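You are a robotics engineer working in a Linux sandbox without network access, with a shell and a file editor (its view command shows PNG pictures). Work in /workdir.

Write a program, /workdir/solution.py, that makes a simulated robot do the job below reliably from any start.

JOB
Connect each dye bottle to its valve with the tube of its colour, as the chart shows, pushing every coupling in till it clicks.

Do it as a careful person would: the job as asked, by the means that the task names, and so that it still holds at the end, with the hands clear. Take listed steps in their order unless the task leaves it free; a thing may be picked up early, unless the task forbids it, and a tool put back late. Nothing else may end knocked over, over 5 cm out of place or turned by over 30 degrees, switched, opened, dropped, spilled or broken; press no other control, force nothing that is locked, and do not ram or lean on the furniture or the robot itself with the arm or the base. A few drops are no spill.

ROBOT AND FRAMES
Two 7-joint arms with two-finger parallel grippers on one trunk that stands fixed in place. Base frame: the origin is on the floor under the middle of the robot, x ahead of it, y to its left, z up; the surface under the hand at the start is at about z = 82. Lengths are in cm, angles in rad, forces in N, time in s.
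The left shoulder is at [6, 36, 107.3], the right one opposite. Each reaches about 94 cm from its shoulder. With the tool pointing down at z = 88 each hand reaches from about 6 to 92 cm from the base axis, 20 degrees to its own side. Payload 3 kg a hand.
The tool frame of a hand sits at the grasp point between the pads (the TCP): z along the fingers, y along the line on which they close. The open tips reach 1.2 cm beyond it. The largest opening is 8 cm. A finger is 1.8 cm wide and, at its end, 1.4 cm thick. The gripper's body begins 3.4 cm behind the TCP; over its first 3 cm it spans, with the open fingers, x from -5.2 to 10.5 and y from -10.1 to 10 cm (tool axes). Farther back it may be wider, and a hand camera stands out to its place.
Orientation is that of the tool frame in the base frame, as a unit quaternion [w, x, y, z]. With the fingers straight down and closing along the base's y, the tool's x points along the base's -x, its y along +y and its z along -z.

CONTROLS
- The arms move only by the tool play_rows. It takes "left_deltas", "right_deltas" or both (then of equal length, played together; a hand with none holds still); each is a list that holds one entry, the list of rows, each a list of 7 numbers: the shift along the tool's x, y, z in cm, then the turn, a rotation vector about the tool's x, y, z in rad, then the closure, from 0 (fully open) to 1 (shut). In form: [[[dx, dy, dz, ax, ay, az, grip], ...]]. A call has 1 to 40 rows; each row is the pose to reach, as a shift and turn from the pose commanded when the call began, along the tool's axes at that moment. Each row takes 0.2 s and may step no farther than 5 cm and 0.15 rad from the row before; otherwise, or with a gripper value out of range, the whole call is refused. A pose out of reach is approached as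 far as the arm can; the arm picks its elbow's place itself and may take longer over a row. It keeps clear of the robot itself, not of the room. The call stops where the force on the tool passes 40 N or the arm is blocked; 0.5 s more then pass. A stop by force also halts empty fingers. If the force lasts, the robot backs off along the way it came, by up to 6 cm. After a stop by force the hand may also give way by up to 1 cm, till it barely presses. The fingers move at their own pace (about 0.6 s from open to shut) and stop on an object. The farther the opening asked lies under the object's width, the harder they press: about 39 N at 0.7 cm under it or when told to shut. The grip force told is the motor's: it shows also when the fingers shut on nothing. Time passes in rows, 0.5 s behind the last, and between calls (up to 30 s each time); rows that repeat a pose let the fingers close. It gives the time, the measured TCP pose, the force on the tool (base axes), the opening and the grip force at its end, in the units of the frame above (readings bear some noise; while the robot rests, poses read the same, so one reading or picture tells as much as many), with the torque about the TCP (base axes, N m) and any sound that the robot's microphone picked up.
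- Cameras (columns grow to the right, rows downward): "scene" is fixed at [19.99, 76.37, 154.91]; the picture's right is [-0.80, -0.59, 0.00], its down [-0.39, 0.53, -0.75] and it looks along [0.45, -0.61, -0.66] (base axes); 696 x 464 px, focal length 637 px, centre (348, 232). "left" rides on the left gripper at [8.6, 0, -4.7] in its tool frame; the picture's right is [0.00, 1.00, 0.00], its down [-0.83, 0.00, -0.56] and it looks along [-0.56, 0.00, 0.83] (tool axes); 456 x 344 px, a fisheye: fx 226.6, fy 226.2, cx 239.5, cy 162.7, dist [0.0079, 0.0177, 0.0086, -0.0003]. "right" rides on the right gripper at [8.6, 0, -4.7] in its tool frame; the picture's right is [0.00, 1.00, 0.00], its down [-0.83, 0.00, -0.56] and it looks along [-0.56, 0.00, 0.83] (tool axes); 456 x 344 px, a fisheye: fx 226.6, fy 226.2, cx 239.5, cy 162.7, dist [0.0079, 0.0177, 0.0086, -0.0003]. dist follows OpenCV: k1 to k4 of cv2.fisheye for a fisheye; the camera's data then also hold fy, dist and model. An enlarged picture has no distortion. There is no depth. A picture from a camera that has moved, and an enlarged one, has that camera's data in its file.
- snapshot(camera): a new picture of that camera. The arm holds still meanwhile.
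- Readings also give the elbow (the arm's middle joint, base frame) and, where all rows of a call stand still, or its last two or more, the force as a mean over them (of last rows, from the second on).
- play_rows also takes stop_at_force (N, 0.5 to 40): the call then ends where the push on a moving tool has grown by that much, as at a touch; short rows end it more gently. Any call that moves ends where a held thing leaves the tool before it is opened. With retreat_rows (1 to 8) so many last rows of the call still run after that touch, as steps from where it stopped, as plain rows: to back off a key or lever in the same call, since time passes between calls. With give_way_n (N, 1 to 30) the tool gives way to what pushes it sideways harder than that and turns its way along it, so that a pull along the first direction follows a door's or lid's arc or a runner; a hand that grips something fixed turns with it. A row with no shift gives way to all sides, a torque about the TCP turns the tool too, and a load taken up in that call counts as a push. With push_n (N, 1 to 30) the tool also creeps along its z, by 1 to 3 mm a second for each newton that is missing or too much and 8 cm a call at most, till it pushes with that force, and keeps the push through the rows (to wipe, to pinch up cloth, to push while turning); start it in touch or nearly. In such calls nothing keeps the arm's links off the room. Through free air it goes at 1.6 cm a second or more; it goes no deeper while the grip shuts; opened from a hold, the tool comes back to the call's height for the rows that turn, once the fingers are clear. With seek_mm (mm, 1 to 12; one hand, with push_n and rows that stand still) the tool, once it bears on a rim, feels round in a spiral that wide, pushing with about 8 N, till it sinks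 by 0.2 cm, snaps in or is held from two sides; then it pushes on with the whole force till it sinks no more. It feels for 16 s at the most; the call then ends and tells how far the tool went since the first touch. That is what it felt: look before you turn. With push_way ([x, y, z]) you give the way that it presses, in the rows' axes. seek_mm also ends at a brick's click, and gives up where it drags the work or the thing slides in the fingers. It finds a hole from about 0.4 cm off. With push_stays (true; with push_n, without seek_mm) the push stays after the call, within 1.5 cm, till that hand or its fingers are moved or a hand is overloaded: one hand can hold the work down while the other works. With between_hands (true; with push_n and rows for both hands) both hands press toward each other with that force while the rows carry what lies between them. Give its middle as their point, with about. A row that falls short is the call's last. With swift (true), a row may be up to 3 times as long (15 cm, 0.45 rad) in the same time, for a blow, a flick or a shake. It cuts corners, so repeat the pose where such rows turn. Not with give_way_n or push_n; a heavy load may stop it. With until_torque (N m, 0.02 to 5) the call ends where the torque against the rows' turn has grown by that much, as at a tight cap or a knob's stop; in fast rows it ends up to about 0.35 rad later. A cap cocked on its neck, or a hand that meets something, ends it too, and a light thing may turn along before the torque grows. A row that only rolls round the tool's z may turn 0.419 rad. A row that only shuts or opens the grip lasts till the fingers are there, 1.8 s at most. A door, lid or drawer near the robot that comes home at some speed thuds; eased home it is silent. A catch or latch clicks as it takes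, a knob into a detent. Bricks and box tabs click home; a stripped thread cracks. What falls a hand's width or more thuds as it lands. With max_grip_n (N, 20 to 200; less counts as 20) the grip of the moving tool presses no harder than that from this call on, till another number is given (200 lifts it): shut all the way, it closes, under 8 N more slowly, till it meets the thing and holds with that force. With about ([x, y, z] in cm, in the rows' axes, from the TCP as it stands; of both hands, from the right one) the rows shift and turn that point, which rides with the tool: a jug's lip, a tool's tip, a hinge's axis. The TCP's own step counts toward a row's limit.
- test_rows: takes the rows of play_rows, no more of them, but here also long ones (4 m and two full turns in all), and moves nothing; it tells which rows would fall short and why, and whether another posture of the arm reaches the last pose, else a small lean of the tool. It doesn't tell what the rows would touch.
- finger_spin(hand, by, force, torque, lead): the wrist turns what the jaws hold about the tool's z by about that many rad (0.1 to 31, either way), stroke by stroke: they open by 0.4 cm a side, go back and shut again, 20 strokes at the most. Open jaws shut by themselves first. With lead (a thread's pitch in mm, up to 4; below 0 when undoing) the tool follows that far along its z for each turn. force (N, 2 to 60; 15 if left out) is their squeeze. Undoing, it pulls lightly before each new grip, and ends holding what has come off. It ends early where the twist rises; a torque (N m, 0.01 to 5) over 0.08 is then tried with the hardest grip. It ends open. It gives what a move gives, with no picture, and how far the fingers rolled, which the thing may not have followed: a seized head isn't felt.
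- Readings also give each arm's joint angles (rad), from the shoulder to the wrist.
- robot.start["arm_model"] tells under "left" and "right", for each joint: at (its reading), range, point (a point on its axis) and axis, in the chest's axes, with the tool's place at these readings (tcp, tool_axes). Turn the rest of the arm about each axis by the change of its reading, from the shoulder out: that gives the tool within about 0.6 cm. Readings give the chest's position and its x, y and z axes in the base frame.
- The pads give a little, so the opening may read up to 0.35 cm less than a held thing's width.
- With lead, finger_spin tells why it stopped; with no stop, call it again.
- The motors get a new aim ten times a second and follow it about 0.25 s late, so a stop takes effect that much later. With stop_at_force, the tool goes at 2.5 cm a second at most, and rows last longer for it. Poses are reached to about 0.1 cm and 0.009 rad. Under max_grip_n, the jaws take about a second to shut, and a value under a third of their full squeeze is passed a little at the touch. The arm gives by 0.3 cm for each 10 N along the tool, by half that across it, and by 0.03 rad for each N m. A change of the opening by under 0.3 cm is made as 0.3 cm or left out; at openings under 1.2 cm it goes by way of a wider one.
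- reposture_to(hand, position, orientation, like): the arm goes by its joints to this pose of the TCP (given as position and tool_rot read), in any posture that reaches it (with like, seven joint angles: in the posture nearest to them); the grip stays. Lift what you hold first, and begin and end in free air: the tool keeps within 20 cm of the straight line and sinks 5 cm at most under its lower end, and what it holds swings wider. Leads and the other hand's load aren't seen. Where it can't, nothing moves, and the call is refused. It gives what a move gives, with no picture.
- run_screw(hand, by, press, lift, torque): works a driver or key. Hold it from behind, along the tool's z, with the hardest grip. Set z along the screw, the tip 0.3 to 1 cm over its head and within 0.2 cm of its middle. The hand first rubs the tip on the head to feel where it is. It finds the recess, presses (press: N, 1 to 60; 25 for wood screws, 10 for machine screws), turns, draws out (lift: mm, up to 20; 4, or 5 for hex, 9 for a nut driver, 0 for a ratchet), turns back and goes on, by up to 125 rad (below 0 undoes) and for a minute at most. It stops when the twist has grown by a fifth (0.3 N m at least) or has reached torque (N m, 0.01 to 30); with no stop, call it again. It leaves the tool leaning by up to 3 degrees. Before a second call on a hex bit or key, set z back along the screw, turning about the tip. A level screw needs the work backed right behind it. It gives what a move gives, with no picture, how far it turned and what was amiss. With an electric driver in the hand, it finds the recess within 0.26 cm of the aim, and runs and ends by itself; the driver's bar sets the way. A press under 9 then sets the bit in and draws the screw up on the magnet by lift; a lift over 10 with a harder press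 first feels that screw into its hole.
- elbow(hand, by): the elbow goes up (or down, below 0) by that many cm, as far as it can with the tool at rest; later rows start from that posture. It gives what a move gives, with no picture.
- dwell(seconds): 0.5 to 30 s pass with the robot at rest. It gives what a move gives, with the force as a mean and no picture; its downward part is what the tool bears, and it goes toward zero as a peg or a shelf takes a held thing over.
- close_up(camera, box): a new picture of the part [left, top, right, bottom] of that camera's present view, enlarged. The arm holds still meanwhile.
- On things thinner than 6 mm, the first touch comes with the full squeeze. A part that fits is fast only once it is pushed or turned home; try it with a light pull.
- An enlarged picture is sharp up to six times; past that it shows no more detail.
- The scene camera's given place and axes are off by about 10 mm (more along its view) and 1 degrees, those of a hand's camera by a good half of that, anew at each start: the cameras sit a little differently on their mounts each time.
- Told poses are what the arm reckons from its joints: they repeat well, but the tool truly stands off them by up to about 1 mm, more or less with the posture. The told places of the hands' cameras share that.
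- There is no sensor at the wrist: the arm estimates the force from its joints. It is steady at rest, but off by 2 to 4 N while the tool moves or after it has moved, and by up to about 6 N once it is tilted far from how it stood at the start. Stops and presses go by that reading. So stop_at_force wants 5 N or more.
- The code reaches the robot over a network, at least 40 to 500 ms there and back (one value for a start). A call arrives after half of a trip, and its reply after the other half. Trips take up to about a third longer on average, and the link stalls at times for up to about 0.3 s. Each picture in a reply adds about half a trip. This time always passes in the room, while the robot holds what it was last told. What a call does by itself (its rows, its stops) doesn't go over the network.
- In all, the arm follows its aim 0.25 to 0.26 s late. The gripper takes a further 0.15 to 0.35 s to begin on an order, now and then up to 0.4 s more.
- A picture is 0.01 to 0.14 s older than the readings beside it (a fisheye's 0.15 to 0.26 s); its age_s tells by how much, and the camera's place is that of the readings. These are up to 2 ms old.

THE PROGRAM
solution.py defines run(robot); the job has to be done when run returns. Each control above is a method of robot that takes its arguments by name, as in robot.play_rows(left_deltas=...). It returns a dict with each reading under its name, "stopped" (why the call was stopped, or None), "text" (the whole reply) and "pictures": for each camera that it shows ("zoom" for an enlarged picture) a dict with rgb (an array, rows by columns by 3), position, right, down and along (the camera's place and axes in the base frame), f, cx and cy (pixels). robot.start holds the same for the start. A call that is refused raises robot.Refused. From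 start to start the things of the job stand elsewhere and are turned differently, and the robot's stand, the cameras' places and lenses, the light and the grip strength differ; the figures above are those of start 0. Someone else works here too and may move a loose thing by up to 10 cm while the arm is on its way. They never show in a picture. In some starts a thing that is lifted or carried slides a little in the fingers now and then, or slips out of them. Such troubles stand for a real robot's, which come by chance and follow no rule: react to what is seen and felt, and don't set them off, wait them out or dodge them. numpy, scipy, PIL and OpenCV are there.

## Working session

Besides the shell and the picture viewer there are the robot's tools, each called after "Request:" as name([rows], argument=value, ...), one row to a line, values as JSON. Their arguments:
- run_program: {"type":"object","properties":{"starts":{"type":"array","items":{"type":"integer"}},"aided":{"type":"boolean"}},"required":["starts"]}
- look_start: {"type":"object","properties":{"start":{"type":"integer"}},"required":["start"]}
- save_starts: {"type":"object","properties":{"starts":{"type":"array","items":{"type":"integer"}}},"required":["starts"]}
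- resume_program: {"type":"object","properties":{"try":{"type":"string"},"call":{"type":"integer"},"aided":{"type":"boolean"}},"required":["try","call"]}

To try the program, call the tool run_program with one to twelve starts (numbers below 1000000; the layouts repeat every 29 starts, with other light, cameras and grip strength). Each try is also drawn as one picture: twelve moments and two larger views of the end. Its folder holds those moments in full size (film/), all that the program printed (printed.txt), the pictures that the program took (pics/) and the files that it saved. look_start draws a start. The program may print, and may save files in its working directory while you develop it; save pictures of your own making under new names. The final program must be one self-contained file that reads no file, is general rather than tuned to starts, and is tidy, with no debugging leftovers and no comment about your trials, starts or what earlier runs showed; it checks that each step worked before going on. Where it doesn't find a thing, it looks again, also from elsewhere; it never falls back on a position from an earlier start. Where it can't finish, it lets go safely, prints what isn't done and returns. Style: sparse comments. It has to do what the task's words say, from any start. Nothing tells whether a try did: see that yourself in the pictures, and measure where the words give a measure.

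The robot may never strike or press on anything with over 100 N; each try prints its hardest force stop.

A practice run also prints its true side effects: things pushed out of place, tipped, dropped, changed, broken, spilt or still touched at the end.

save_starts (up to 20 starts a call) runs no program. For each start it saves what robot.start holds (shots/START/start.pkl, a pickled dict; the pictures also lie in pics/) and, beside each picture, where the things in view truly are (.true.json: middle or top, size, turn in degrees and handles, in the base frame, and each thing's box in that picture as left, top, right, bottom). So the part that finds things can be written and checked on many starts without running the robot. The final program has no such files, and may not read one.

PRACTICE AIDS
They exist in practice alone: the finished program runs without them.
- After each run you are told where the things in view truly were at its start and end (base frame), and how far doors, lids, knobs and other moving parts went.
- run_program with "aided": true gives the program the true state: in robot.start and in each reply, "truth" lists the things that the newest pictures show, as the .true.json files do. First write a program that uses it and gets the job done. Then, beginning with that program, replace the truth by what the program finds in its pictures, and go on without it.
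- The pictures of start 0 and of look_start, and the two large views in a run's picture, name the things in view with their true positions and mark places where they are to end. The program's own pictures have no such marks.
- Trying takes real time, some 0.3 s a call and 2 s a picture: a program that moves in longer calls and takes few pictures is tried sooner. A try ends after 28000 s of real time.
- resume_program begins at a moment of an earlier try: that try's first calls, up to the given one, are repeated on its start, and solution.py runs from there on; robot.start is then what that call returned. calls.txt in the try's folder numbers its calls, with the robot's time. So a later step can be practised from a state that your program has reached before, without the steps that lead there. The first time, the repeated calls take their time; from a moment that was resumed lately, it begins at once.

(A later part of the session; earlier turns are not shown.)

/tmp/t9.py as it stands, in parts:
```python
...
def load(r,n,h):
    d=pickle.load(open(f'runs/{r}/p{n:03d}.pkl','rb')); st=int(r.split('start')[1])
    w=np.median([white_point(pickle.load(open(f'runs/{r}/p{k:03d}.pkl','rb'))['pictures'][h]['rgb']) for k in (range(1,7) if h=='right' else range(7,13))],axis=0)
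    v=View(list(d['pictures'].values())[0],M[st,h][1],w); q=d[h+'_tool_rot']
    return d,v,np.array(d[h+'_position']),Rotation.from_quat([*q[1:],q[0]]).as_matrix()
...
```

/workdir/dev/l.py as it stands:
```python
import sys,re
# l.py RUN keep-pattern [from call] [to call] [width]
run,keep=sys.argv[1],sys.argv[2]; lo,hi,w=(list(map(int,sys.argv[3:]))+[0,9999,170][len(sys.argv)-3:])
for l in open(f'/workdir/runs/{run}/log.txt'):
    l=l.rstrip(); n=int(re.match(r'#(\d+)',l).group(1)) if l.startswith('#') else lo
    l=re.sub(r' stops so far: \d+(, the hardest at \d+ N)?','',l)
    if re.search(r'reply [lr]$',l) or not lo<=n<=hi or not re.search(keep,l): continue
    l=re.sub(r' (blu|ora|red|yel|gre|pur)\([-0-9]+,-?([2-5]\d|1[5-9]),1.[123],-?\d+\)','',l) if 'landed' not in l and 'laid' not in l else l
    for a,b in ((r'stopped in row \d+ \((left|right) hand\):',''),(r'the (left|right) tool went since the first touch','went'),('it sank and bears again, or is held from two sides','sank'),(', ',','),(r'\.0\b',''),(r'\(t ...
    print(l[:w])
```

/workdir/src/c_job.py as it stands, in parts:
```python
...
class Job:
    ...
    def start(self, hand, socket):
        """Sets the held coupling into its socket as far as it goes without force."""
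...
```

```bash
cd /workdir; python dev/l.py 021_start2 "." 0 330 175 | grep -v " rest \| survey " | head -150
```

```text
#1 p0 t2 rough [66,-9.5,84.6] .84
#17 p7 t22 hints {'red': [5,-29],'green': [6,-38],'purple': [5,-21]}
#35 p15 t48 hints {'red': [5,-29],'green': [6,-37],'purple': [5,-21],'orange': [2,28],'yellow': [1,20],'blue': [2,36]}
#35 p15 t48 scene [65.75,-8.73,84.66] 82.06 82.04
#37 p16 t50 seen yellow [66.8,13.2,83.15] [1,-.09,.01] [1.27,21.92,-1.51] 0 False [.17,.17] TRUE ([67.1,13.2,83.2],-4,0)
#37 p16 t50 seen yellow [66.54,9.2,83.15] [1,-.05,.01] [.96,17.92,-1.51] 0 True [.54,.54] TRUE ([66.8,9.2,83.2],-4,0)
#37 p16 t50 ADVANCE yellow 0 left 0 .17 TRUE ([67.1,13.2,83.2],-4,0) ([66.8,9.2,83.2],-4,0)
#40 p17 t54 near yellow [66.66,13.29,83.31] [1,-.06,.05] 1 TRUE ([67.1,13.2,83.2],-4,0)
#43 p17 t60 touch left 0 .28 [-.27,.3,0] 2.63 True [.01,-.04,-.1]
#44 p17 t61 width 1.31
#49 p17 t75 top [-8.07,-8.62,42] [-1.04,.7,0] yel(-12,-1,10.3,-49) yel(-8,-9,44.2,-58)
#51 p17 t80 landed [-12.08,-1.57,10.08] [-1.04,.25,.01] blu(2,34,1.1,-4) blu(3,38,1.1,-4) gre(6,-35,1.1,3) gre(6,-39,1.1,3) ora(2,26,1.1,-4) ora(2,30,1.1,-4) red(5,-27,1.1,3) 
#53 p18 t83 track [-.01,.02,0] .54 [0,2,3,4,5,9,10,11] 12 4 False
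#55 p19 t85 gauge yellow [58.96,-.36,92.93] [.96,.01,-.28] .77 [.26,.05,-.65] [1,-.01,-.03] 1.31 TRUE ([59.4,-.4,92.7],-1,17)
#57 p19 t89 aim [.02,.28,-.1] yellow [62.28,1.84,85.28] socket [65.65,1.78,84.66] TRUE ([63.1,1.8,84.5],1,0)
#58 p19 t91 in True [-.09,.08,.03] [-.1,-1.3,-.4] yellow [62.68,1.85,85.34] TRUE ([63.5,1.8,84.6],1,0)
#59 p19 t97 reply l went: [.46,0,.02] sank
#59 p19 t97 sought [.61,-.02,.09] yellow [63.38,1.76,85.4] TRUE ([64.2,1.7,84.6],1,1)
#63 p19 t107 hold [.08,-.13,-.02] [-1.7,-2,20.9]
#64 p19 t112 reply l heard: snap
#64 p19 t112 push 20 True ['snap'] [.51,.01,-.01] [-4.7,1,2] yellow [63.87,1.77,85.39] TRUE ([64.7,1.7,84.6],1,1)
#71 p19 t127 PLUGGED 0 yel(-11,-8,.6,-58)
#74 p20 t130 seen yellow [54.77,-16.65,83.1] [.54,-.84,0] [-11.05,-7.83,-1.56] 0 False [0,0] TRUE ([55.1,-16.8,82.7],-58,0)
#74 p20 t130 seen yellow [61.74,2.73,82.94] [.99,.1,-.02] [-3.9,11.48,-1.72] 0 False [.05,.05] TRUE ([64.7,1.7,84.6],1,0)
#74 p20 t130 seen yellow [59.97,2.48,82.93] [.98,.18,-.03] [-5.67,11.25,-1.73] .03 False [0,0] TRUE ([64.7,1.7,84.6],1,0)
#74 p20 t130 seen yellow [56.04,1.77,82.84] [.96,.26,-.05] [-9.61,10.58,-1.82] 3.31 False [.03,.03] TRUE ([64.7,1.7,84.6],1,0)
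#74 p20 t130 ADVANCE yellow 7 left 0 .03 TRUE ([64.7,1.7,84.6],1,0) ([55.1,-16.8,82.7],-58,0)
#77 p21 t134 near yellow [60.54,2.2,83.35] [1,.04,.07] .39 TRUE ([64.7,1.7,84.6],1,0)
#77 p21 t134 TROUBLE the yellow coupling is not as it seemed yel(-11,-8,.6,-58)
#87 p22 t150 seen yellow [55.11,-16.37,82.98] [.59,-.81,-.03] [-10.71,-7.56,-1.68] .68 False [.04,.04] TRUE ([55.1,-16.8,82.7],-58,0)
#87 p22 t150 ADVANCE yellow 7 left 0 .96 TRUE ([64.7,1.7,84.6],1,0) ([55.1,-16.8,82.7],-58,0)
#90 p23 t155 near yellow [55.06,-16.57,82.7] [.54,-.84,.02] .61 TRUE ([55.1,-16.8,82.7],-58,0)
#93 p23 t161 touch left 0 0 [-1,.4,0] 2.92 True [.02,-.02,-.01]
#94 p23 t162 width 1.29
#98 p24 t171 track [0,0,0] .59 [1,2,3,4,5,6,7,9,10,11] 11 5 False
#100 p25 t173 gauge yellow [58.83,-4.57,92.92] [.93,0,-.38] .72 [.26,.01,-.67] [1,-.01,-.01] 1.29 TRUE ([59.3,-4.6,92.6],-2,22)
#102 p25 t177 aim [.02,.39,-.1] yellow [70.6,-2.28,91.54] socket [73.98,-2.33,90.86] TRUE ([71.5,-2.4,90.8],1,0)
#103 p25 t179 in True [-.09,.01,-.01] [-.3,-1.1,-.6] yellow [71.02,-2.3,91.51] TRUE ([71.9,-2.4,90.7],1,0)
#104 p25 t191 reply l went: [.65,.02,.07] sank
#104 p25 t191 sought [.78,.02,.14] yellow [71.89,-2.28,91.66] TRUE ([72.7,-2.4,90.9],1,1)
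#108 p25 t201 hold [-.06,.03,0] [-4.9,-.1,20.4]
#109 p25 t204 push 20 True [] [.25,-.02,-.01] [-5.4,1,.3] yellow [72.09,-2.3,91.66] TRUE ([72.9,-2.4,90.9],1,2)
#110 p25 t207 reply l the force on the tool passed its limit at 40 N 
#110 p25 t207 push 29 True [] [.52,-.06,-.04] [5.5,-2.7,-2.3] yellow [72.36,-2.33,91.63] TRUE ([73.2,-2.4,90.8],1,1)
#118 p26 t222 track [.22,.12,0] -.41 [1,2,3,4,5,6,7,9,10,11] 11 5 False
#120 p27 t224 gauge yellow [59.13,-4.38,92.88] [.92,-.01,-.39] .74 [.25,.03,-.72] [1,-.01,-.01] 1.33 TRUE ([59.6,-4.4,92.6],-3,23)
#122 p27 t228 aim [0,.39,-.1] yellow [71.01,-2.28,91.59] socket [74.31,-2.36,90.86] TRUE ([71.9,-2.4,90.8],0,0)
#123 p27 t232 in True [.12,.04,.06] [-2.9,-.8,-.2] yellow [71.57,-2.26,91.63] TRUE ([72.4,-2.3,90.8],0,1)
#124 p27 t249 reply l went: [1.03,.24,.11]
#124 p27 t249 sought [1.24,.29,.15] yellow [72.69,-2.02,91.72] TRUE ([73.5,-2.1,90.9],0,3)
#128 p27 t258 hold [-.11,.02,.01] [-4.1,-1.4,20.4]
#129 p27 t260 push 20 True [] [.12,-.02,.01] [-5.6,.6,-.7] yellow [72.81,-2.05,91.73] TRUE ([73.6,-2.1,90.9],0,3)
#130 p27 t263 reply l the force on the tool passed its limit at 40 N 
#130 p27 t263 push 29 True [] [.33,-.04,-.02] [-1.8,.3,-1.7] yellow [73.02,-2.07,91.7] TRUE ([73.8,-2.2,90.9],0,2)
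#138 p28 t277 track [.65,.59,0] -3.17 [1,2,3,4,5,6,7,9,10,11] 11 5 False
#140 p29 t279 gauge yellow [60.03,-3.33,92.97] [.92,-.07,-.38] .77 [.29,.04,-.7] [1,-.01,-.01] 1.33 TRUE ([60.5,-3.4,92.7],-6,23)
#142 p29 t284 aim [-.04,.38,-.1] yellow [71.76,-1.96,91.47] socket [75.25,-2.17,90.86] TRUE ([72.6,-2.1,90.7],-3,0)
#143 p29 t286 in True [-.04,.04,.05] [-2.3,-.8,0] yellow [72.32,-1.95,91.61] TRUE ([73.1,-2,90.8],-3,0)
#144 p29 t297 reply l went: [.81,-.04,.08] sank
#144 p29 t297 sought [.92,.07,.14] yellow [73.28,-1.97,91.7] TRUE ([74.1,-2.1,90.9],-2,2)
#148 p29 t306 hold [-.13,.02,.03] [-1.8,-.3,18.8]
#149 p29 t309 push 20 True [] [.05,-.01,.02] [-.3,.5,.3] yellow [73.31,-1.98,91.72] TRUE ([74.1,-2.1,90.9],-2,2)
#150 p29 t314 push 29 True [] [.69,-.08,-.07] [-1.6,-1.3,.1] yellow [73.94,-2.09,91.63] TRUE ([74.7,-2.2,90.8],-2,1)
#154 p29 t324 TROUBLE the yellow coupling doesn't click home yel(0,11,2.5,-6) yel(4,6,8.9,-2)
#163 p30 t335 spot [-6,-2.5,-.9] .3
#169 p30 t348 laid [-6,-2.5,-.9] blu(-1,33,1.1,-4) blu(-1,37,1.1,-4) gre(7,-36,1.1,3) gre(8,-40,1.1,3) ora(-1,25,1.1,-4) ora(-1,29,1.1,-4) red(6,-28,1.1,3) red(7,-32,1.1,3) ye
#174 p31 t358 seen yellow [61.07,-10.36,83.08] [.8,-.6,.01] [-5.4,-2.66,-1.58] 0 False [.09,.09] TRUE ([61.5,-10.3,82.8],-37,5)
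#174 p31 t358 seen yellow [62.64,4.15,82.83] [1,.04,-.04] [-4.64,11.92,-1.83] .16 False [.02,.02] TRUE ([67.3,2.9,84.6],-6,0)
#174 p31 t358 ADVANCE yellow 7 left 0 .09 TRUE ([67.3,2.9,84.6],-6,0) ([61.5,-10.3,82.8],-37,5)
#177 p32 t363 near yellow [61.18,-10.09,82.97] [.8,-.6,-.03] .88 TRUE ([61.5,-10.3,82.8],-37,5)
#180 p32 t368 touch left 0 .09 [-.43,.35,0] 3.33 False [-.02,.03,-.25]
#181 p32 t370 width 1.33
#185 p33 t377 track [.57,.31,0] -5.73 [1,2,3,4,5,6,7,9,10,11] 11 6 False
#187 p34 t379 gauge yellow [61.04,-2.86,93.04] [.91,-.08,-.41] .85 [.42,.01,-.5] [1,.02,-.04] 1.33 TRUE ([61.6,-2.9,92.7],-9,24)
#189 p34 t384 aim [-.12,.43,-.1] yellow [72.53,-1.84,91.31] socket [76.07,-2.25,90.86] TRUE ([73.6,-2,90.7],-6,0)
#190 p34 t386 in True [-.2,.02,-.04] [-2.8,-.5,1] yellow [72.85,-1.86,91.3] TRUE ([74,-2,90.7],-6,0)
#191 p34 t389 reply l went: [.52,-.04,.01] sank
#191 p34 t389 sought [.44,.06,.04] yellow [73.49,-1.88,91.38] TRUE ([74.6,-2,90.8],-6,0)
#195 p34 t398 hold [-.05,-.1,-.01] [-1.3,-.3,19.7]
#196 p34 t403 reply l heard: snap
#196 p34 t403 push 20 False ['snap'] [.79,-.05,0] [-19,5,3] yellow [74.24,-2,91.38] TRUE ([75.3,-2.2,90.8],-6,0)
#202 p34 t416 PLUGGED 7
#206 p35 t423 seen green [71.83,-43.98,82.97] [1,.04,-.02] [8.24,-35.65,-1.69] 0 False [None,0] TRUE ([71.8,-44,83.2],3,0)
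#206 p35 t423 seen green [72.01,-48,82.97] [1,.04,-.01] [8.83,-39.63,-1.69] 0 True [None,0] TRUE ([72,-48,83.2],3,0)
#206 p35 t423 ADVANCE green 1 right 0 .9 TRUE ([71.8,-44,83.2],3,0) ([72,-48,83.2],3,0)
#209 p36 t426 near green [71.71,-43.89,83.16] [1,.05,.02] .98 TRUE ([71.8,-44,83.2],3,0)
#212 p36 t432 touch right 0 .05 [.05,.27,0] 2.22 True [-.02,0,.07]
#213 p36 t434 width 1.31
#218 p36 t447 top [-8.04,-12.82,41.99] [-1.15,.7,0] gre(-12,-9,9.5,-53) gre(-8,-14,44.2,-65)
#220 p36 t452 landed [-11.96,-5.83,10.07] [-1.15,.25,0] blu(-3,33,1.1,-4) blu(-3,37,1.1,-4) gre(-12,-6,11.9,-66) gre(-13,-8,.6,-60) ora(-2,25,1.1,-4) ora(-2,29,1.1,-4) red(7,-
#222 p37 t455 track [.26,.17,-.02] -6.27 [1,2,3,4,5,6,10,11] 10 3 False
#224 p38 t457 gauge green [61.12,-2.44,93.01] [.96,-.1,-.26] .83 [.13,.2,-.61] [1,0,-.01] 1.31 TRUE ([61.5,-2.7,92.8],-6,15)
#229 p38 t464 aim [-.11,.26,0] green [64.89,-1.07,85.17] socket [68.13,-1.26,84.64] TRUE ([65.5,-1.1,84.4],-6,0)
#230 p38 t467 in True [-.14,.08,0] [-.8,-.3,-1.3] green [65.26,-1.07,85.25] TRUE ([65.9,-1.1,84.5],-6,0)
#231 p38 t470 reply r went: [.65,-.06,.11] sank
#231 p38 t470 sought [.5,.11,.12] green [65.9,-1.11,85.37] TRUE ([66.5,-1.2,84.6],-6,0)
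#238 p39 t487 track [-.12,-.07,.02] -6.23 [3,4,5,6,8,10,11] 10 3 False
#240 p40 t489 inside 1 green [66.08,-1.08,84.73] [.99,-.11,0] .98 [.67,.04,.07] TRUE ([66.5,-1.2,84.6],-6,-1)
#243 p40 t495 width 1.33
#247 p40 t504 hold [-.07,.08,.01] [-5,.9,19.4]
#248 p40 t508 reply l heard: snap
#248 p40 t508 push 20 True ['snap'] [.44,0,.01] [6.5,-2.2,.8] green [66.06,-1.03,85.39] TRUE ([66.9,-1.2,84.6],-7,-1)
#254 p40 t522 PLUGGED 1 gre(-12,-8,.6,-65)
#258 p41 t530 seen green [54.22,-13.78,83.06] [.41,-.91,-.03] [-12.35,-7.57,-1.6] 0 False [0,0] TRUE ([54.4,-14.1,82.7],-65,0)
#258 p41 t530 seen green [64.17,.23,82.93] [1,-.05,-.03] [-3.98,7.43,-1.72] 0 False [.29,.29] TRUE ([66.9,-1.2,84.6],-7,-1)
#258 p41 t530 ADVANCE green 9 right 0 0 TRUE ([66.9,-1.2,84.6],-7,-1) ([54.4,-14.1,82.7],-65,0)
#261 p42 t535 near green [54.31,-13.61,82.92] [.42,-.91,0] .88 TRUE ([54.4,-14.1,82.7],-65,0)
#264 p42 t540 touch right 0 0 [-1.13,.38,0] 2.92 True [.03,.05,-.19]
#265 p42 t542 width 1.29
#269 p43 t550 track [.17,.04,-.02] -6.21 [2,3,4,5,6,8,9,11] 9 6 False
#271 p44 t552 gauge green [60.67,-10.91,92.77] [.93,-.11,-.35] .93 [.73,.18,-.68] [1,-.01,.03] 1.33 TRUE ([61,-11.1,92.5],-9,21)
#273 p44 t557 aim [-.09,.35,.1] green [71.74,-10.36,91.48] socket [75.51,-10.53,90.84] TRUE ([72.9,-10.4,90.7],-6,0)
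#274 p44 t559 in True [-.07,.06,.03] [-1.2,1.5,-.1] green [72.14,-10.36,91.55] TRUE ([73.2,-10.4,90.7],-6,0)
#275 p44 t569 reply r went: [.48,-.12,-.02] sank
#275 p44 t569 sought [.58,0,.08] green [72.78,-10.49,91.6] TRUE ([73.9,-10.5,90.8],-4,0)
#280 p44 t580 hold [-.04,.04,-.04] [-5.5,-.8,20.1]
#281 p44 t584 reply r heard: snap
#281 p44 t584 push 20 True ['snap'] [.57,.03,0] [-4.5,-.1,-.3] green [73.31,-10.51,91.61] TRUE ([74.4,-10.6,90.8],-5,0)
#288 p44 t598 PLUGGED 9
#291 p45 t601 seen red [71.39,-35.96,83.06] [1,.04,0] [6.95,-27.82,-1.58] 0 False [None,0] TRUE ([71.4,-36,83.2],3,0)
#291 p45 t601 seen red [71.58,-39.95,83.06] [1,.07,0] [7.57,-31.77,-1.58] 0 True [None,.02] TRUE ([71.6,-40,83.2],3,0)
#291 p45 t601 ADVANCE red 2 right 0 .9 TRUE ([71.4,-36,83.2],3,0) ([71.6,-40,83.2],3,0)
#294 p46 t604 near red [71.21,-35.81,83.33] [1,.05,.02] .98 TRUE ([71.4,-36,83.2],3,0)
#297 p46 t610 touch right 0 0 [.05,.27,0] 2.92 True [.03,-.01,-.05]
#298 p46 t612 width 1.3
#303 p46 t624 top [-8.08,-16.96,41.87] [-1.16,.7,0] red(-13,-15,10.3,-52) red(-8,-18,44.2,-66)
#305 p46 t629 landed [-12.04,-10.06,10.15] [-1.15,.25,0] blu(-3,33,1.2,-4) blu(-3,37,1.2,-4) ora(-3,25,1.2,-4) ora(-3,29,1.2,-4) red(-12,-11,12.1,-66) red(-13,-13,.7,-63)
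#307 p47 t632 track [-.04,.02,0] -6.14 [2,3,4,5,6,11] 8 3 False
#309 p48 t634 gauge red [60.77,-6.61,92.97] [.97,-.1,-.24] .86 [.22,.18,-.61] [1,0,.01] 1.3 TRUE ([61.2,-6.9,92.7],-6,14)
#311 p48 t638 aim [-.11,.24,0] red [64.43,-5.27,85.26] socket [67.68,-5.44,84.64] TRUE ([65.1,-5.4,84.5],-6,0)
#312 p48 t641 in True [.44,.07,.04] [-.4,-.8,-1] red [65.31,-5.3,85.3] TRUE ([66,-5.4,84.6],-6,0)
#319 p49 t659 track [-.08,-.08,.02] -6.22 [3,4,5,6,8,10,11] 8 4 False
#321 p50 t661 inside 2 red [65.58,-5.31,84.68] [.99,-.11,.01] .98 [.56,-.01,.02] TRUE ([66,-5.4,84.6],-6,-1)
#324 p50 t666 width 1.39
#328 p50 t677 hold [-.05,.05,-.03] [-1.8,-1.8,19.7]
#329 p50 t681 reply l heard: snap
#329 p50 t681 push 20 True ['snap'] [.51,-.01,-.03] [4.7,-.6,.7] red [65.6,-5.23,85.32] TRUE ([66.5,-5.4,84.7],-7,2)
```

View /workdir/runs/021_start2/film.png

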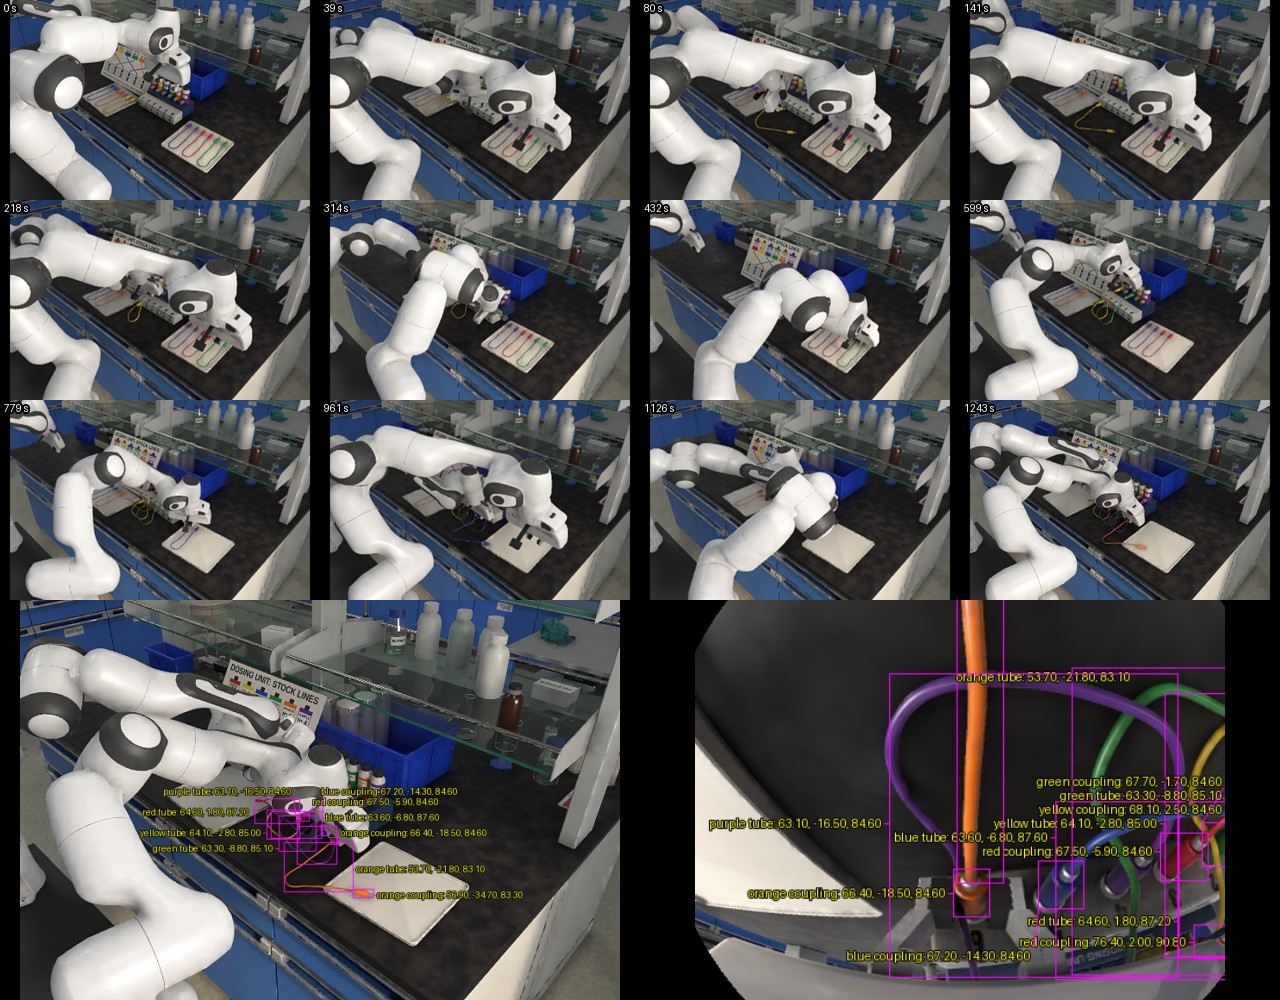

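```bash
cd /workdir && python dev/l.py 021_start2 "seen|ADVANCE|touch|width|gauge| in |sought|inside|hold|push|TROUBLE|reply.*(blocked|limit|short|reach)|track" 331 700 150 | sed 's/ TRUE.*//' | cut -c1-130
```

```text
#338 p51 t698 seen red [53.3,-18.26,83.11] [.45,-.89,-.03] [-12.84,-12.12,-1.54] 0 False [0,0]
#338 p51 t698 seen red [63.1,-3.83,82.93] [1,-.07,-.05] [-4.65,3.28,-1.73] 1.19 False [1.86,1.86]
#338 p51 t698 ADVANCE red 6 left 0 .43
#344 p52 t708 touch left 0 0 [-1.14,.4,0] 2.92 False [.02,.01,-.19]
#345 p52 t710 width 1.3
#349 p53 t718 track [-.07,-.03,0] -6.22 [3,4,5,6,8,10,11] 7 6 False
#351 p54 t721 gauge red [61.75,1.44,92.77] [.92,-.1,-.38] .89 [.58,.03,-.7] [1,-.01,-.02] 1.3
#354 p54 t728 in True [-.06,-.01,.04] [-1.1,-1.1,1.8] red [73.47,2.28,91.59]
#355 p54 t730 reply l went: [.59,-.04,.09] sank
#355 p54 t730 sought [.54,.01,.11] red [74.06,2.23,91.66]
#359 p54 t740 hold [-.01,-.07,-.01] [-4.2,-4.2,21.4]
#360 p54 t745 push 20 True ['snap'] [.77,0,.01] [-4.6,.2,.5] red [74.79,2.15,91.68]
#370 p55 t766 seen purple [71.24,-31.96,82.94] [1,.05,-.02] [6.54,-23.76,-1.72] 0 True [None,.28]
#370 p55 t766 seen purple [71.06,-27.94,82.96] [1,.03,-.02] [5.93,-19.77,-1.7] 0 False [None,1.42]
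#370 p55 t766 ADVANCE purple 3 right 0 1.42
#376 p56 t776 touch right 0 .95 [.49,.22,0] 3.16 True [.03,-.03,.41]
#377 p56 t778 width 1.27
#386 p57 t798 track [.26,.16,-.02] -6.62 [3,5,8] 6 3 False
#388 p58 t800 gauge purple [60.78,-10.75,92.32] [.98,-.12,-.17] .98 [.74,.19,-1.12] [1,0,.08] 1.27
#394 p58 t810 in True [.01,.05,.01] [-1,-.6,-1.2] purple [64.08,-9.45,85.8]
#395 p58 t813 reply r went: [.59,-.1,.05] sank
#395 p58 t813 sought [.66,.02,.12] purple [64.72,-9.55,85.91]
#400 p58 t824 hold [.03,-.07,-.04] [-7,-.2,19.4]
#401 p58 t828 push 20 True ['snap'] [.59,0,-.03] [.2,-1.1,-2.2] purple [65.27,-9.61,85.88]
#411 p59 t847 seen purple [53.89,-23.19,83.05] [.44,-.9,-.02] [-11.77,-17.18,-1.59] 0 False [0,0]
#411 p59 t847 seen purple [63.51,-8.19,82.96] [1,-.05,-.03] [-3.95,-1.17,-1.68] .12 False [6.07,6.07]
#411 p59 t847 ADVANCE purple 11 right 0 0
#417 p60 t858 touch right 0 0 [-1.13,.37,0] 2.92 True [-.04,.03,-.08]
#418 p60 t860 width 1.33
#422 p61 t868 track [.05,-.01,0] -6.59 [4,5,8,10,11] 5 6 False
#424 p62 t870 gauge purple [60.1,-14.93,92.82] [.92,-.11,-.37] .88 [.58,.21,-.66] [1,-.01,.01] 1.33
#427 p62 t877 in True [-.16,.03,.03] [.8,.5,-.6] purple [71.32,-18.74,91.51]
#428 p62 t884 reply r went: [.63,-.09,.04] sank
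#428 p62 t884 sought [.66,.05,.1] purple [72.14,-18.81,91.58]
#432 p62 t893 hold [-.1,.05,-.04] [-6.1,-.1,19.3]
#433 p62 t898 push 20 True ['snap'] [.82,.02,.01] [.2,-1.2,-.9] purple [72.91,-18.88,91.6]
#444 p63 t918 seen blue [67.97,29.17,83.11] [1,-.09,0] [-3.85,36.46,-1.53] 0 False [0,None]
#444 p63 t918 seen blue [67.69,25.15,83.07] [1,-.06,0] [-3.67,32.43,-1.57] 0 True [0,None]
#444 p63 t918 ADVANCE blue 4 left 0 .9
#450 p64 t926 touch left 0 0 [-.07,.25,0] 2.92 True [.03,-.06,.47]
#451 p64 t928 width 1.26
#460 p65 t952 track [.02,-.34,.02] -5.47 [4,5,8] 4 5 False
#462 p66 t954 gauge blue [60.13,-15.47,92.39] [.97,-.1,-.22] .91 [.34,.01,-1.14] [1,-.01,.02] 1.25
#465 p66 t961 in True [.01,-.01,.07] [-2.1,-.3,-1.5] blue [64.14,-13.84,85.88]
#466 p66 t978 reply l went: [1.11,-.25,.16]
#466 p66 t978 sought [1.24,-.19,.22] blue [65.35,-14.13,86.03]
#473 p67 t995 track [.51,-.15,-.02] -4.26 [5,8] 4 5 False
#475 p68 t997 inside 4 blue [65.78,-14.03,84.7] [1,-.09,.03] 1 [.69,.08,.06]
#478 p68 t1003 width 1.33
#482 p68 t1014 hold [-.02,.05,-.04] [-4.7,1.4,19.9]
#483 p68 t1017 push 20 True [] [.18,0,.01] [-4.8,-4.2,-.6] blue [65.45,-14.25,85.32]
#484 p68 t1023 push 29 True ['snap'] [1.18,-.04,-.01] [-3.6,-2.7,1.4] blue [66.44,-14.37,85.3]
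#494 p69 t1041 seen blue [53.69,-28.5,83.09] [.38,-.92,-.03] [-12.89,-21.55,-1.55] 0 False [0,0]
#494 p69 t1041 seen blue [64.44,-13.34,82.99] [.99,.13,-.03] [-3.3,-5.63,-1.65] .13 False [3.63,3.63]
#494 p69 t1041 ADVANCE blue 8 right 0 .9
#500 p70 t1052 touch right 0 0 [-1.17,.3,0] 2.92 True [0,.02,.5]
#501 p70 t1054 width 1.29
#505 p71 t1062 track [.37,-.08,0] -2.87 [5,8,10] 3 5 False
#507 p72 t1064 gauge blue [61.87,-7.51,92.43] [.94,-.05,-.35] .82 [.58,.19,-1.05] [1,0,.03] 1.29
#510 p72 t1071 in True [.01,0,.04] [-.7,-1.6,-1.8] blue [73.76,-6.4,91.95]
#511 p72 t1088 reply r went: [.61,.06,.28]
#511 p72 t1088 sought [.86,.1,.34] blue [74.61,-6.34,92.25]
#518 p73 t1104 track [-.05,-.01,.02] -3.14 [5,10] 3 6 False
#520 p74 t1106 inside 8 blue [74.86,-6.32,90.95] [1,-.06,.01] .96 [.59,-.01,.09]
#523 p74 t1111 width 1.3
#527 p74 t1121 hold [.02,.05,-.01] [-3.8,-.9,20.2]
#528 p74 t1126 push 20 True ['snap'] [.66,-.01,.04] [-5.8,1.3,-.6] blue [74.88,-6.22,91.78]
#539 p75 t1150 seen orange [67.53,21.28,83.11] [1,-.08,.01] [-2.53,29.24,-1.55] 0 False [.03,.92]
#539 p75 t1150 seen orange [67.23,17.28,83.1] [1,-.04,.01] [-2.62,25.23,-1.55] 0 True [.05,.05]
#542 p76 t1158 seen orange [67.35,21.1,83.15] [1,-.04,.01] [-2.71,29.05,-1.51] 0 False [0,.75]
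#542 p76 t1158 seen orange [67.03,17.09,83.14] [1,-.06,.01] [-2.81,25.03,-1.52] 0 True [.01,.01]
#542 p76 t1158 ADVANCE orange 5 left 0 .9
#548 p77 t1167 touch left 0 0 [-.07,.24,0] 2.92 False [-.02,-.04,-.22]
#549 p77 t1169 width 1.3
#558 p78 t1193 track [.02,-.01,0] -2.98 [5,10] 2 5 False
#560 p79 t1195 gauge orange [61.65,-16.17,92.88] [.98,-.06,-.19] .75 [.62,-.01,-.72] [1,-.01,.06] 1.3
#566 p79 t1205 in True [.04,0,.02] [-1.1,-1.1,2.1] orange [64.8,-18.38,85.43]
#567 p79 t1208 reply l went: [.62,-.06,.08] sank
#567 p79 t1208 sought [.69,-.05,.11] orange [65.45,-18.47,85.52]
#574 p80 t1224 track [0,0,-.02] -2.98 [] 2 5 False
#574 p80 t1224 track [-.49,1.07,-.02] -9 [] 2 4 True
#576 p81 t1227 track [.12,.07,-.02] -2.7 [10] 2 6 False
#578 p82 t1229 inside 5 orange [66.08,-18.31,84.79] [1,-.04,.02] 1 [.57,.08,.15]
#581 p82 t1234 width 1.36
#585 p82 t1242 TROUBLE the left hand can't reach [70.8 -4. 90.2] ora(-2,-11,2.6,-2)
```

```bash
cd /workdir && python dev/l.py 021_start13 "rest|elbow|TROUBLE|reply| in |sought" 0 700 190 | sed 's/ TRUE.*//'; echo; python dev/l.py 021_start0 "seen|ADVANCE| in |sought|inside|hold|push|TROUBLE|reply.*(blocked|limit|short|reach)|touch|rest right" 0 700 150 | sed 's/ TRUE.*//' | cut -c1-130 | awk '!/seen/ || /purple/ || /yellow/'
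```

```text
#1 p0 t1 rest left [-.084,-.599,-.269,2.578,-.105,.956,-.271] [-5.41,37.21,137.91]
#14 p6 t18 rest left [-.113,-.511,-.387,2.494,-.115,.948,-.415] [-3.1,38.1,138.6]
#18 p7 t24 rest right [.016,-.66,-.195,2.628,-.106,.97,-.101] [-6.89,-37.78,137.18]
#58 p19 t90 in True [-.04,.02,-.06] [1.4,1.5,-.5] yellow [46.01,17.49,85.21]
#59 p19 t93 reply l went: [.68,.01,.12] sank
#59 p19 t93 sought [.65,.03,.06] yellow [46.7,17.5,85.33]
#63 p19 t102 TROUBLE the right hand can't reach [51.3 2.7 90.1] yel(-12,-6,.7,-56) yel(-2,11,2.6,0)
#74 p19 t122 rest left [-.38,-.475,-.141,2.491,.038,.949,-.532] [-1.1,34.41,139.11]
#76 p19 t124 TROUBLE the right hand can't reach [ 44. -43.2 111. ] yel(-12,-6,.7,-56) yel(-2,11,2.6,0)
#79 p19 t128 rest left [-.374,-.478,-.147,2.498,.042,.942,-.531] [-1.29,34.51,139.09]
#85 p19 t133 TROUBLE the right hand can't reach [ 44. -43.2 111. ] yel(-12,-6,.7,-56) yel(-2,11,2.6,0)

#17 p7 t23 rest right [-.215,-.602,-.103,2.594,0,.958,-.314] [-5.1,-34.51,138.01]
#36 p16 t47 seen yellow [63.45,23.48,83.2] [1,-.01,0] [4.26,21.47,-1.52] 0 False [1.61,None]
#36 p16 t47 seen yellow [63.44,19.47,83.2] [1,-.01,.01] [4.25,17.46,-1.52] 0 True [None,None]
#36 p16 t47 ADVANCE yellow 0 left 0 1.61
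#42 p17 t56 touch left 0 1.28 [-.4,.28,0] 3.16 False [0,.01,-.18]
#57 p19 t87 in True [-.03,.05,-.04] [-.7,-.2,-.8] yellow [56.3,12.55,85.22]
#58 p19 t90 reply l went: [.62,.02,.09] sank
#58 p19 t90 sought [.63,.05,.09] yellow [56.96,12.55,85.35]
#62 p19 t100 hold [-.01,0,-.01] [0,.8,19.9]
#63 p19 t104 push 20 True ['snap'] [.55,.02,-.02] [7.8,-2.2,.4] yellow [57.49,12.57,85.33]
#70 p19 t120 rest right [-.187,-.607,-.133,2.599,-.01,.955,-.298] [-5.32,-35,137.91]
#73 p20 t122 seen yellow [46.82,-2.59,83.21] [.52,-.85,-.04] [-12.41,-4.59,-1.51] 0 False [0,.09]
#73 p20 t122 seen yellow [55.25,13.37,83.04] [.98,.17,-.01] [-3.97,11.36,-1.68] 1.89 False [.08,.08]
#73 p20 t122 ADVANCE yellow 7 left 0 0
#79 p21 t133 touch left 0 0 [-1.02,.35,0] 2.92 False [.01,.04,-.36]
#89 p23 t152 in True [.14,-.01,-.01] [-1.6,.1,.1] yellow [64.2,8.3,91.5]
#90 p23 t162 reply l went: [.61,-.04,.05] sank
#90 p23 t162 sought [.94,-.02,.11] yellow [65,8.3,91.62]
#94 p23 t173 hold [-.03,-.02,.01] [-.1,1,18.7]
#95 p23 t177 push 20 True [] [.38,-.01,-.03] [5.2,-2.3,-2.1] yellow [65.35,8.29,91.6]
#96 p23 t182 push 29 False ['snap'] [.88,-.04,-.06] [-18.7,2.5,-.9] yellow [65.85,8.26,91.57]
#102 p23 t194 rest right [-.206,-.614,-.113,2.608,-.007,.953,-.297] [-5.51,-34.5,137.79]
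#106 p24 t200 ADVANCE green 1 right 0 .91
#112 p25 t210 touch right 0 0 [-.55,.27,0] 2.92 True [.01,-.01,.08]
#130 p27 t244 in True [-.02,-.01,.03] [-.8,1,-1.4] green [56.75,8.46,85.32]
#131 p27 t253 reply r went: [.56,-.15,.11] sank
#131 p27 t253 sought [.67,-.13,.21] green [57.43,8.32,85.5]
#136 p27 t264 rest right [-.62,-.618,.264,2.59,.278,.986,-.527] [-2.29,-27.39,137.67]
#140 p29 t271 inside 1 green [57.77,8.41,84.82] [1,-.01,.01] .96 [.72,.09,.1]
#147 p29 t286 hold [0,-.07,.01] [-.3,-1,20.2]
#148 p29 t290 push 20 False ['snap'] [.63,-.02,-.01] [-20.5,2.4,3] green [57.89,8.42,85.57]
#154 p29 t304 rest right [-.588,-.618,.234,2.592,.253,.983,-.503] [-2.69,-27.91,137.7]
#158 p30 t312 ADVANCE green 9 right 0 .09
#164 p31 t321 touch right 0 .09 [-.87,.35,0] 3.33 False [-.04,-.04,-.25]
#174 p33 t340 in True [-.1,.01,.04] [-1.5,-.2,1.8] green [64.58,-.31,91.43]
#175 p33 t345 reply r went: [.66,.02,.11] sank
#175 p33 t345 sought [.55,.03,.15] green [65.24,-.3,91.54]
#179 p33 t355 hold [-.03,-.01,-.1] [-2.7,-.4,19.9]
#180 p33 t359 push 20 True ['snap'] [.47,.01,0] [6,1.4,-3.7] green [65.68,-.3,91.54]
#189 p34 t375 ADVANCE red 2 right 0 .9
#195 p35 t384 touch right 0 0 [-.55,.3,0] 2.92 True [.01,-.03,.07]
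#210 p37 t414 in True [-.02,-.01,.03] [-.1,-.4,.1] red [56.8,4.09,85.42]
#211 p37 t417 reply r went: [.6,.02,.11] sank
#211 p37 t417 sought [.59,.03,.12] red [57.41,4.12,85.51]
#216 p37 t428 rest right [-.017,-.627,-.284,2.595,-.134,.965,-.195] [-6.2,-38.1,137.5]
#220 p39 t436 inside 2 red [57.72,4.21,84.78] [1,-.02,0] .98 [.73,.05,.06]
#227 p39 t451 hold [0,.02,.01] [-.8,.7,19.3]
#228 p39 t455 push 20 True [] [.32,-.02,.03] [-.3,-2.9,.1] red [57.5,4.24,85.53]
#229 p39 t460 push 29 True ['snap'] [.8,-.02,-.09] [-2,-3.7,.1] red [57.98,4.23,85.41]
#235 p39 t474 rest right [-.049,-.616,-.253,2.595,-.11,.955,-.223] [-5.8,-37.5,137.69]
#238 p40 t477 ADVANCE red 6 left 0 0
#244 p41 t487 touch left 0 0 [-1.09,.34,0] 2.92 False [0,0,-.39]
#254 p43 t506 in True [-.02,.09,.01] [-.6,-1.3,.7] red [65,12.5,91.46]
#255 p43 t512 reply l went: [.61,-.03,.08] sank
#255 p43 t512 sought [.76,.03,.15] red [65.78,12.43,91.6]
#258 p43 t520 reply r the arm was blocked (arm near the other arm)
#258 p43 t520 TROUBLE the right hand was stopped: the arm was blocked (arm near the other arm)
#262 p43 t529 rest right [-.806,-.654,.424,2.58,.403,1.021,-.625] [-.83,-24.01,136.9]
#271 p45 t546 inside 6 red [66.39,12.41,91.03] [1,-.01,-.02] .96 [.64,-.02,.11]
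#277 p45 t558 reply r the arm was blocked (arm near the other arm)
#277 p45 t558 TROUBLE the right hand was stopped: the arm was blocked (arm near the other arm)
#281 p45 t567 rest right [-.967,-.712,.559,2.574,.522,1.07,-.719] [.9,-20.9,135.79]
#290 p47 t583 inside 6 red [66.41,12.47,91.06] [1,-.03,-.05] .95 [.62,.06,.14]
#297 p47 t598 hold [-.04,.03,-.02] [-1,-.2,20.3]
#298 p47 t601 push 20 True [] [.36,-.06,-.02] [-.9,.6,1.1] red [66.16,12.48,91.86]
#299 p47 t606 push 29 False ['snap'] [1.05,-.03,-.12] [-18.2,2.3,.7] red [66.85,12.49,91.76]
#305 p47 t619 rest right [-1.042,-.735,.616,2.567,.578,1.094,-.763] [1.92,-19.61,135.21]
#309 p48 t625 seen purple [77.79,-29.1,82.92] [.87,-.49,-.04] [18.81,-30.69,-1.8] 0 True [None,0]
#309 p48 t625 seen purple [79.93,-25.67,82.91] [.87,-.49,-.04] [20.86,-27.2,-1.82] 0 False [None,0]
#309 p48 t625 ADVANCE purple 3 right 0 0
#314 p49 t633 reply r the right forearm leant on something,up to 47 N hardest press of base,trunk or arm so far: 47 N the arm was 
#314 p49 t633 touch right 0 0 [-.55,.32,0] 2.92 True [.32,.08,1.96]
#314 p49 t633 TROUBLE the fingers don't get down to the purple tube
```

```bash
cd /workdir && sed -n '58,70p' runs/021_start13/calls.txt | cut -c1-200; python - <<'E'
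import pickle,numpy as np
np.set_printoptions(suppress=True,precision=3,linewidth=200)
s=pickle.load(open('/workdir/shots/13/start.pkl','rb'))
print(s.keys())
for k,v in s['arm_model'].items():
    print(k, v if not isinstance(v,dict) else {a:(b if a!='joints' else len(b)) for a,b in v.items()})
for j in s['arm_model']['right']['joints']: print(j)
import glob
d=pickle.load(open(sorted(glob.glob('/workdir/runs/021_start13/p*.pkl'))[-1],'rb')); print({k:v for k,v in d.items() if k.startswith(('right','chest'))})
E
ls runs/021_start13 runs/021_start13/film | tr '\n' ' '
```

```text
58 89.6 s play_rows
59 93.0 s play_rows
60 98.0 s play_rows
61 99.3 s play_rows
62 101.0 s play_rows
63 101.8 s play_rows
64 103.8 s play_rows
65 104.9 s play_rows
66 106.8 s play_rows
67 107.6 s play_rows
68 110.6 s play_rows
69 111.4 s play_rows
70 113.2 s play_rows
dict_keys(['stopped', 'text', 'time', 'left_position', 'left_tool_rot', 'left_contact_force', 'left_torque', 'left_gripper_width', 'left_grip_force', 'left_joint angles', 'left_elbow', 'right_position', 'right_tool_rot', 'right_contact_force', 'right_torque', 'right_gripper_width', 'right_grip_force', 'right_joint angles', 'right_elbow', 'chest position', 'chest axes', 'pictures', 'arm_model'])
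left {'at': [0.02129, -0.68138, -0.02409, 2.61607, -0.01676, 1.2062, 0.00698], 'range': [[-2.86234, 2.86234], [-1.72788, 1.72788], [-2.86234, 2.86234], [0.10472, 3.03687], [-2.86234, 2.86234], [-0.57596, 3.12414], [-3.64774, 2.07694]], 'point': [[6.0, 36.0, 0.0], [6.0, 36.0, 0.0], [-13.9, 36.43, 24.54], [-7.49, 36.49, 29.74], [31.33, 36.29, 23.78], [31.33, 36.29, 23.78], [40.14, 36.22, 13.08]], 'axis': [[0.0, 0.0, -1.0], [0.0214, 0.9998, 0.0], [0.6297, -0.0135, -0.7767], [0.0026, 0.9999, -0.0152], [-0.9344, 0.0079, 0.3561], [0.0086, 1.0, 0.0005], [-0.0006, -0.0005, 1.0]], 'slides': [False, False, False, False, False, False, False], 'tcp': [40.14, 36.23, 3.08], 'tool_axes': [[-1.0, 0.0017, -0.0006], [0.0017, 1.0, 0.0005], [0.0006, 0.0005, -1.0]]}
right {'at': [0.30596, 0.14835, 0.08971, 1.69087, -0.01344, 1.30289, 0.39794], 'range': [[-2.86234, 2.86234], [-1.72788, 1.72788], [-2.86234, 2.86234], [0.10472, 3.03687], [-2.86234, 2.86234], [-0.57596, 3.12414], [-3.64774, 2.07694]], 'point': [[6.0, -36.0, 0.0], [6.0, -36.0, 0.0], [10.45, -34.59, 31.25], [17.98, -31.44, 30.04], [54.17, -16.34, 27.83], [54.17, -16.34, 27.83], [62.28, -12.92, 17.13]], 'axis': [[0.0, 0.0, 1.0], [-0.3012, 0.9536, 0.0], [0.1409, 0.0445, 0.989], [-0.3845, 0.923, 0.0132], [0.8889, 0.374, -0.2646], [-0.3878, 0.9218, 0.0004], [-0.0001, 0.0003, -1.0]], 'slides': [False, False, False, False, False, False, False], 'tcp': [62.28, -12.92, 7.13], 'tool_axes': [[-1.0, -0.0003, 0.0001], [-0.0003, 1.0, 0.0003], [-0.0001, 0.0003, -1.0]]}
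runs/021_start13: calls.txt film film.png log.txt p001.pkl p002.pkl p003.pkl p004.pkl p005.pkl p006.pkl p007.pkl p008.pkl p009.pkl p010.pkl p011.pkl p012.pkl p013.pkl p014.pkl p015.pkl p016.pkl p017.pkl p018.pkl p019.pkl pics printed.txt solution.py  runs/021_start13/film: 00_0s.png 01_14s.png 02_24s.png 03_37s.png 04_51s.png 05_63s.png 06_79s.png 07_93s.png 08_105s.png 09_118s.png 10_132s.png 11_133s.png Traceback (most recent call last):
  File "<stdin>", line 7, in <module>
KeyError: 'joints'
```

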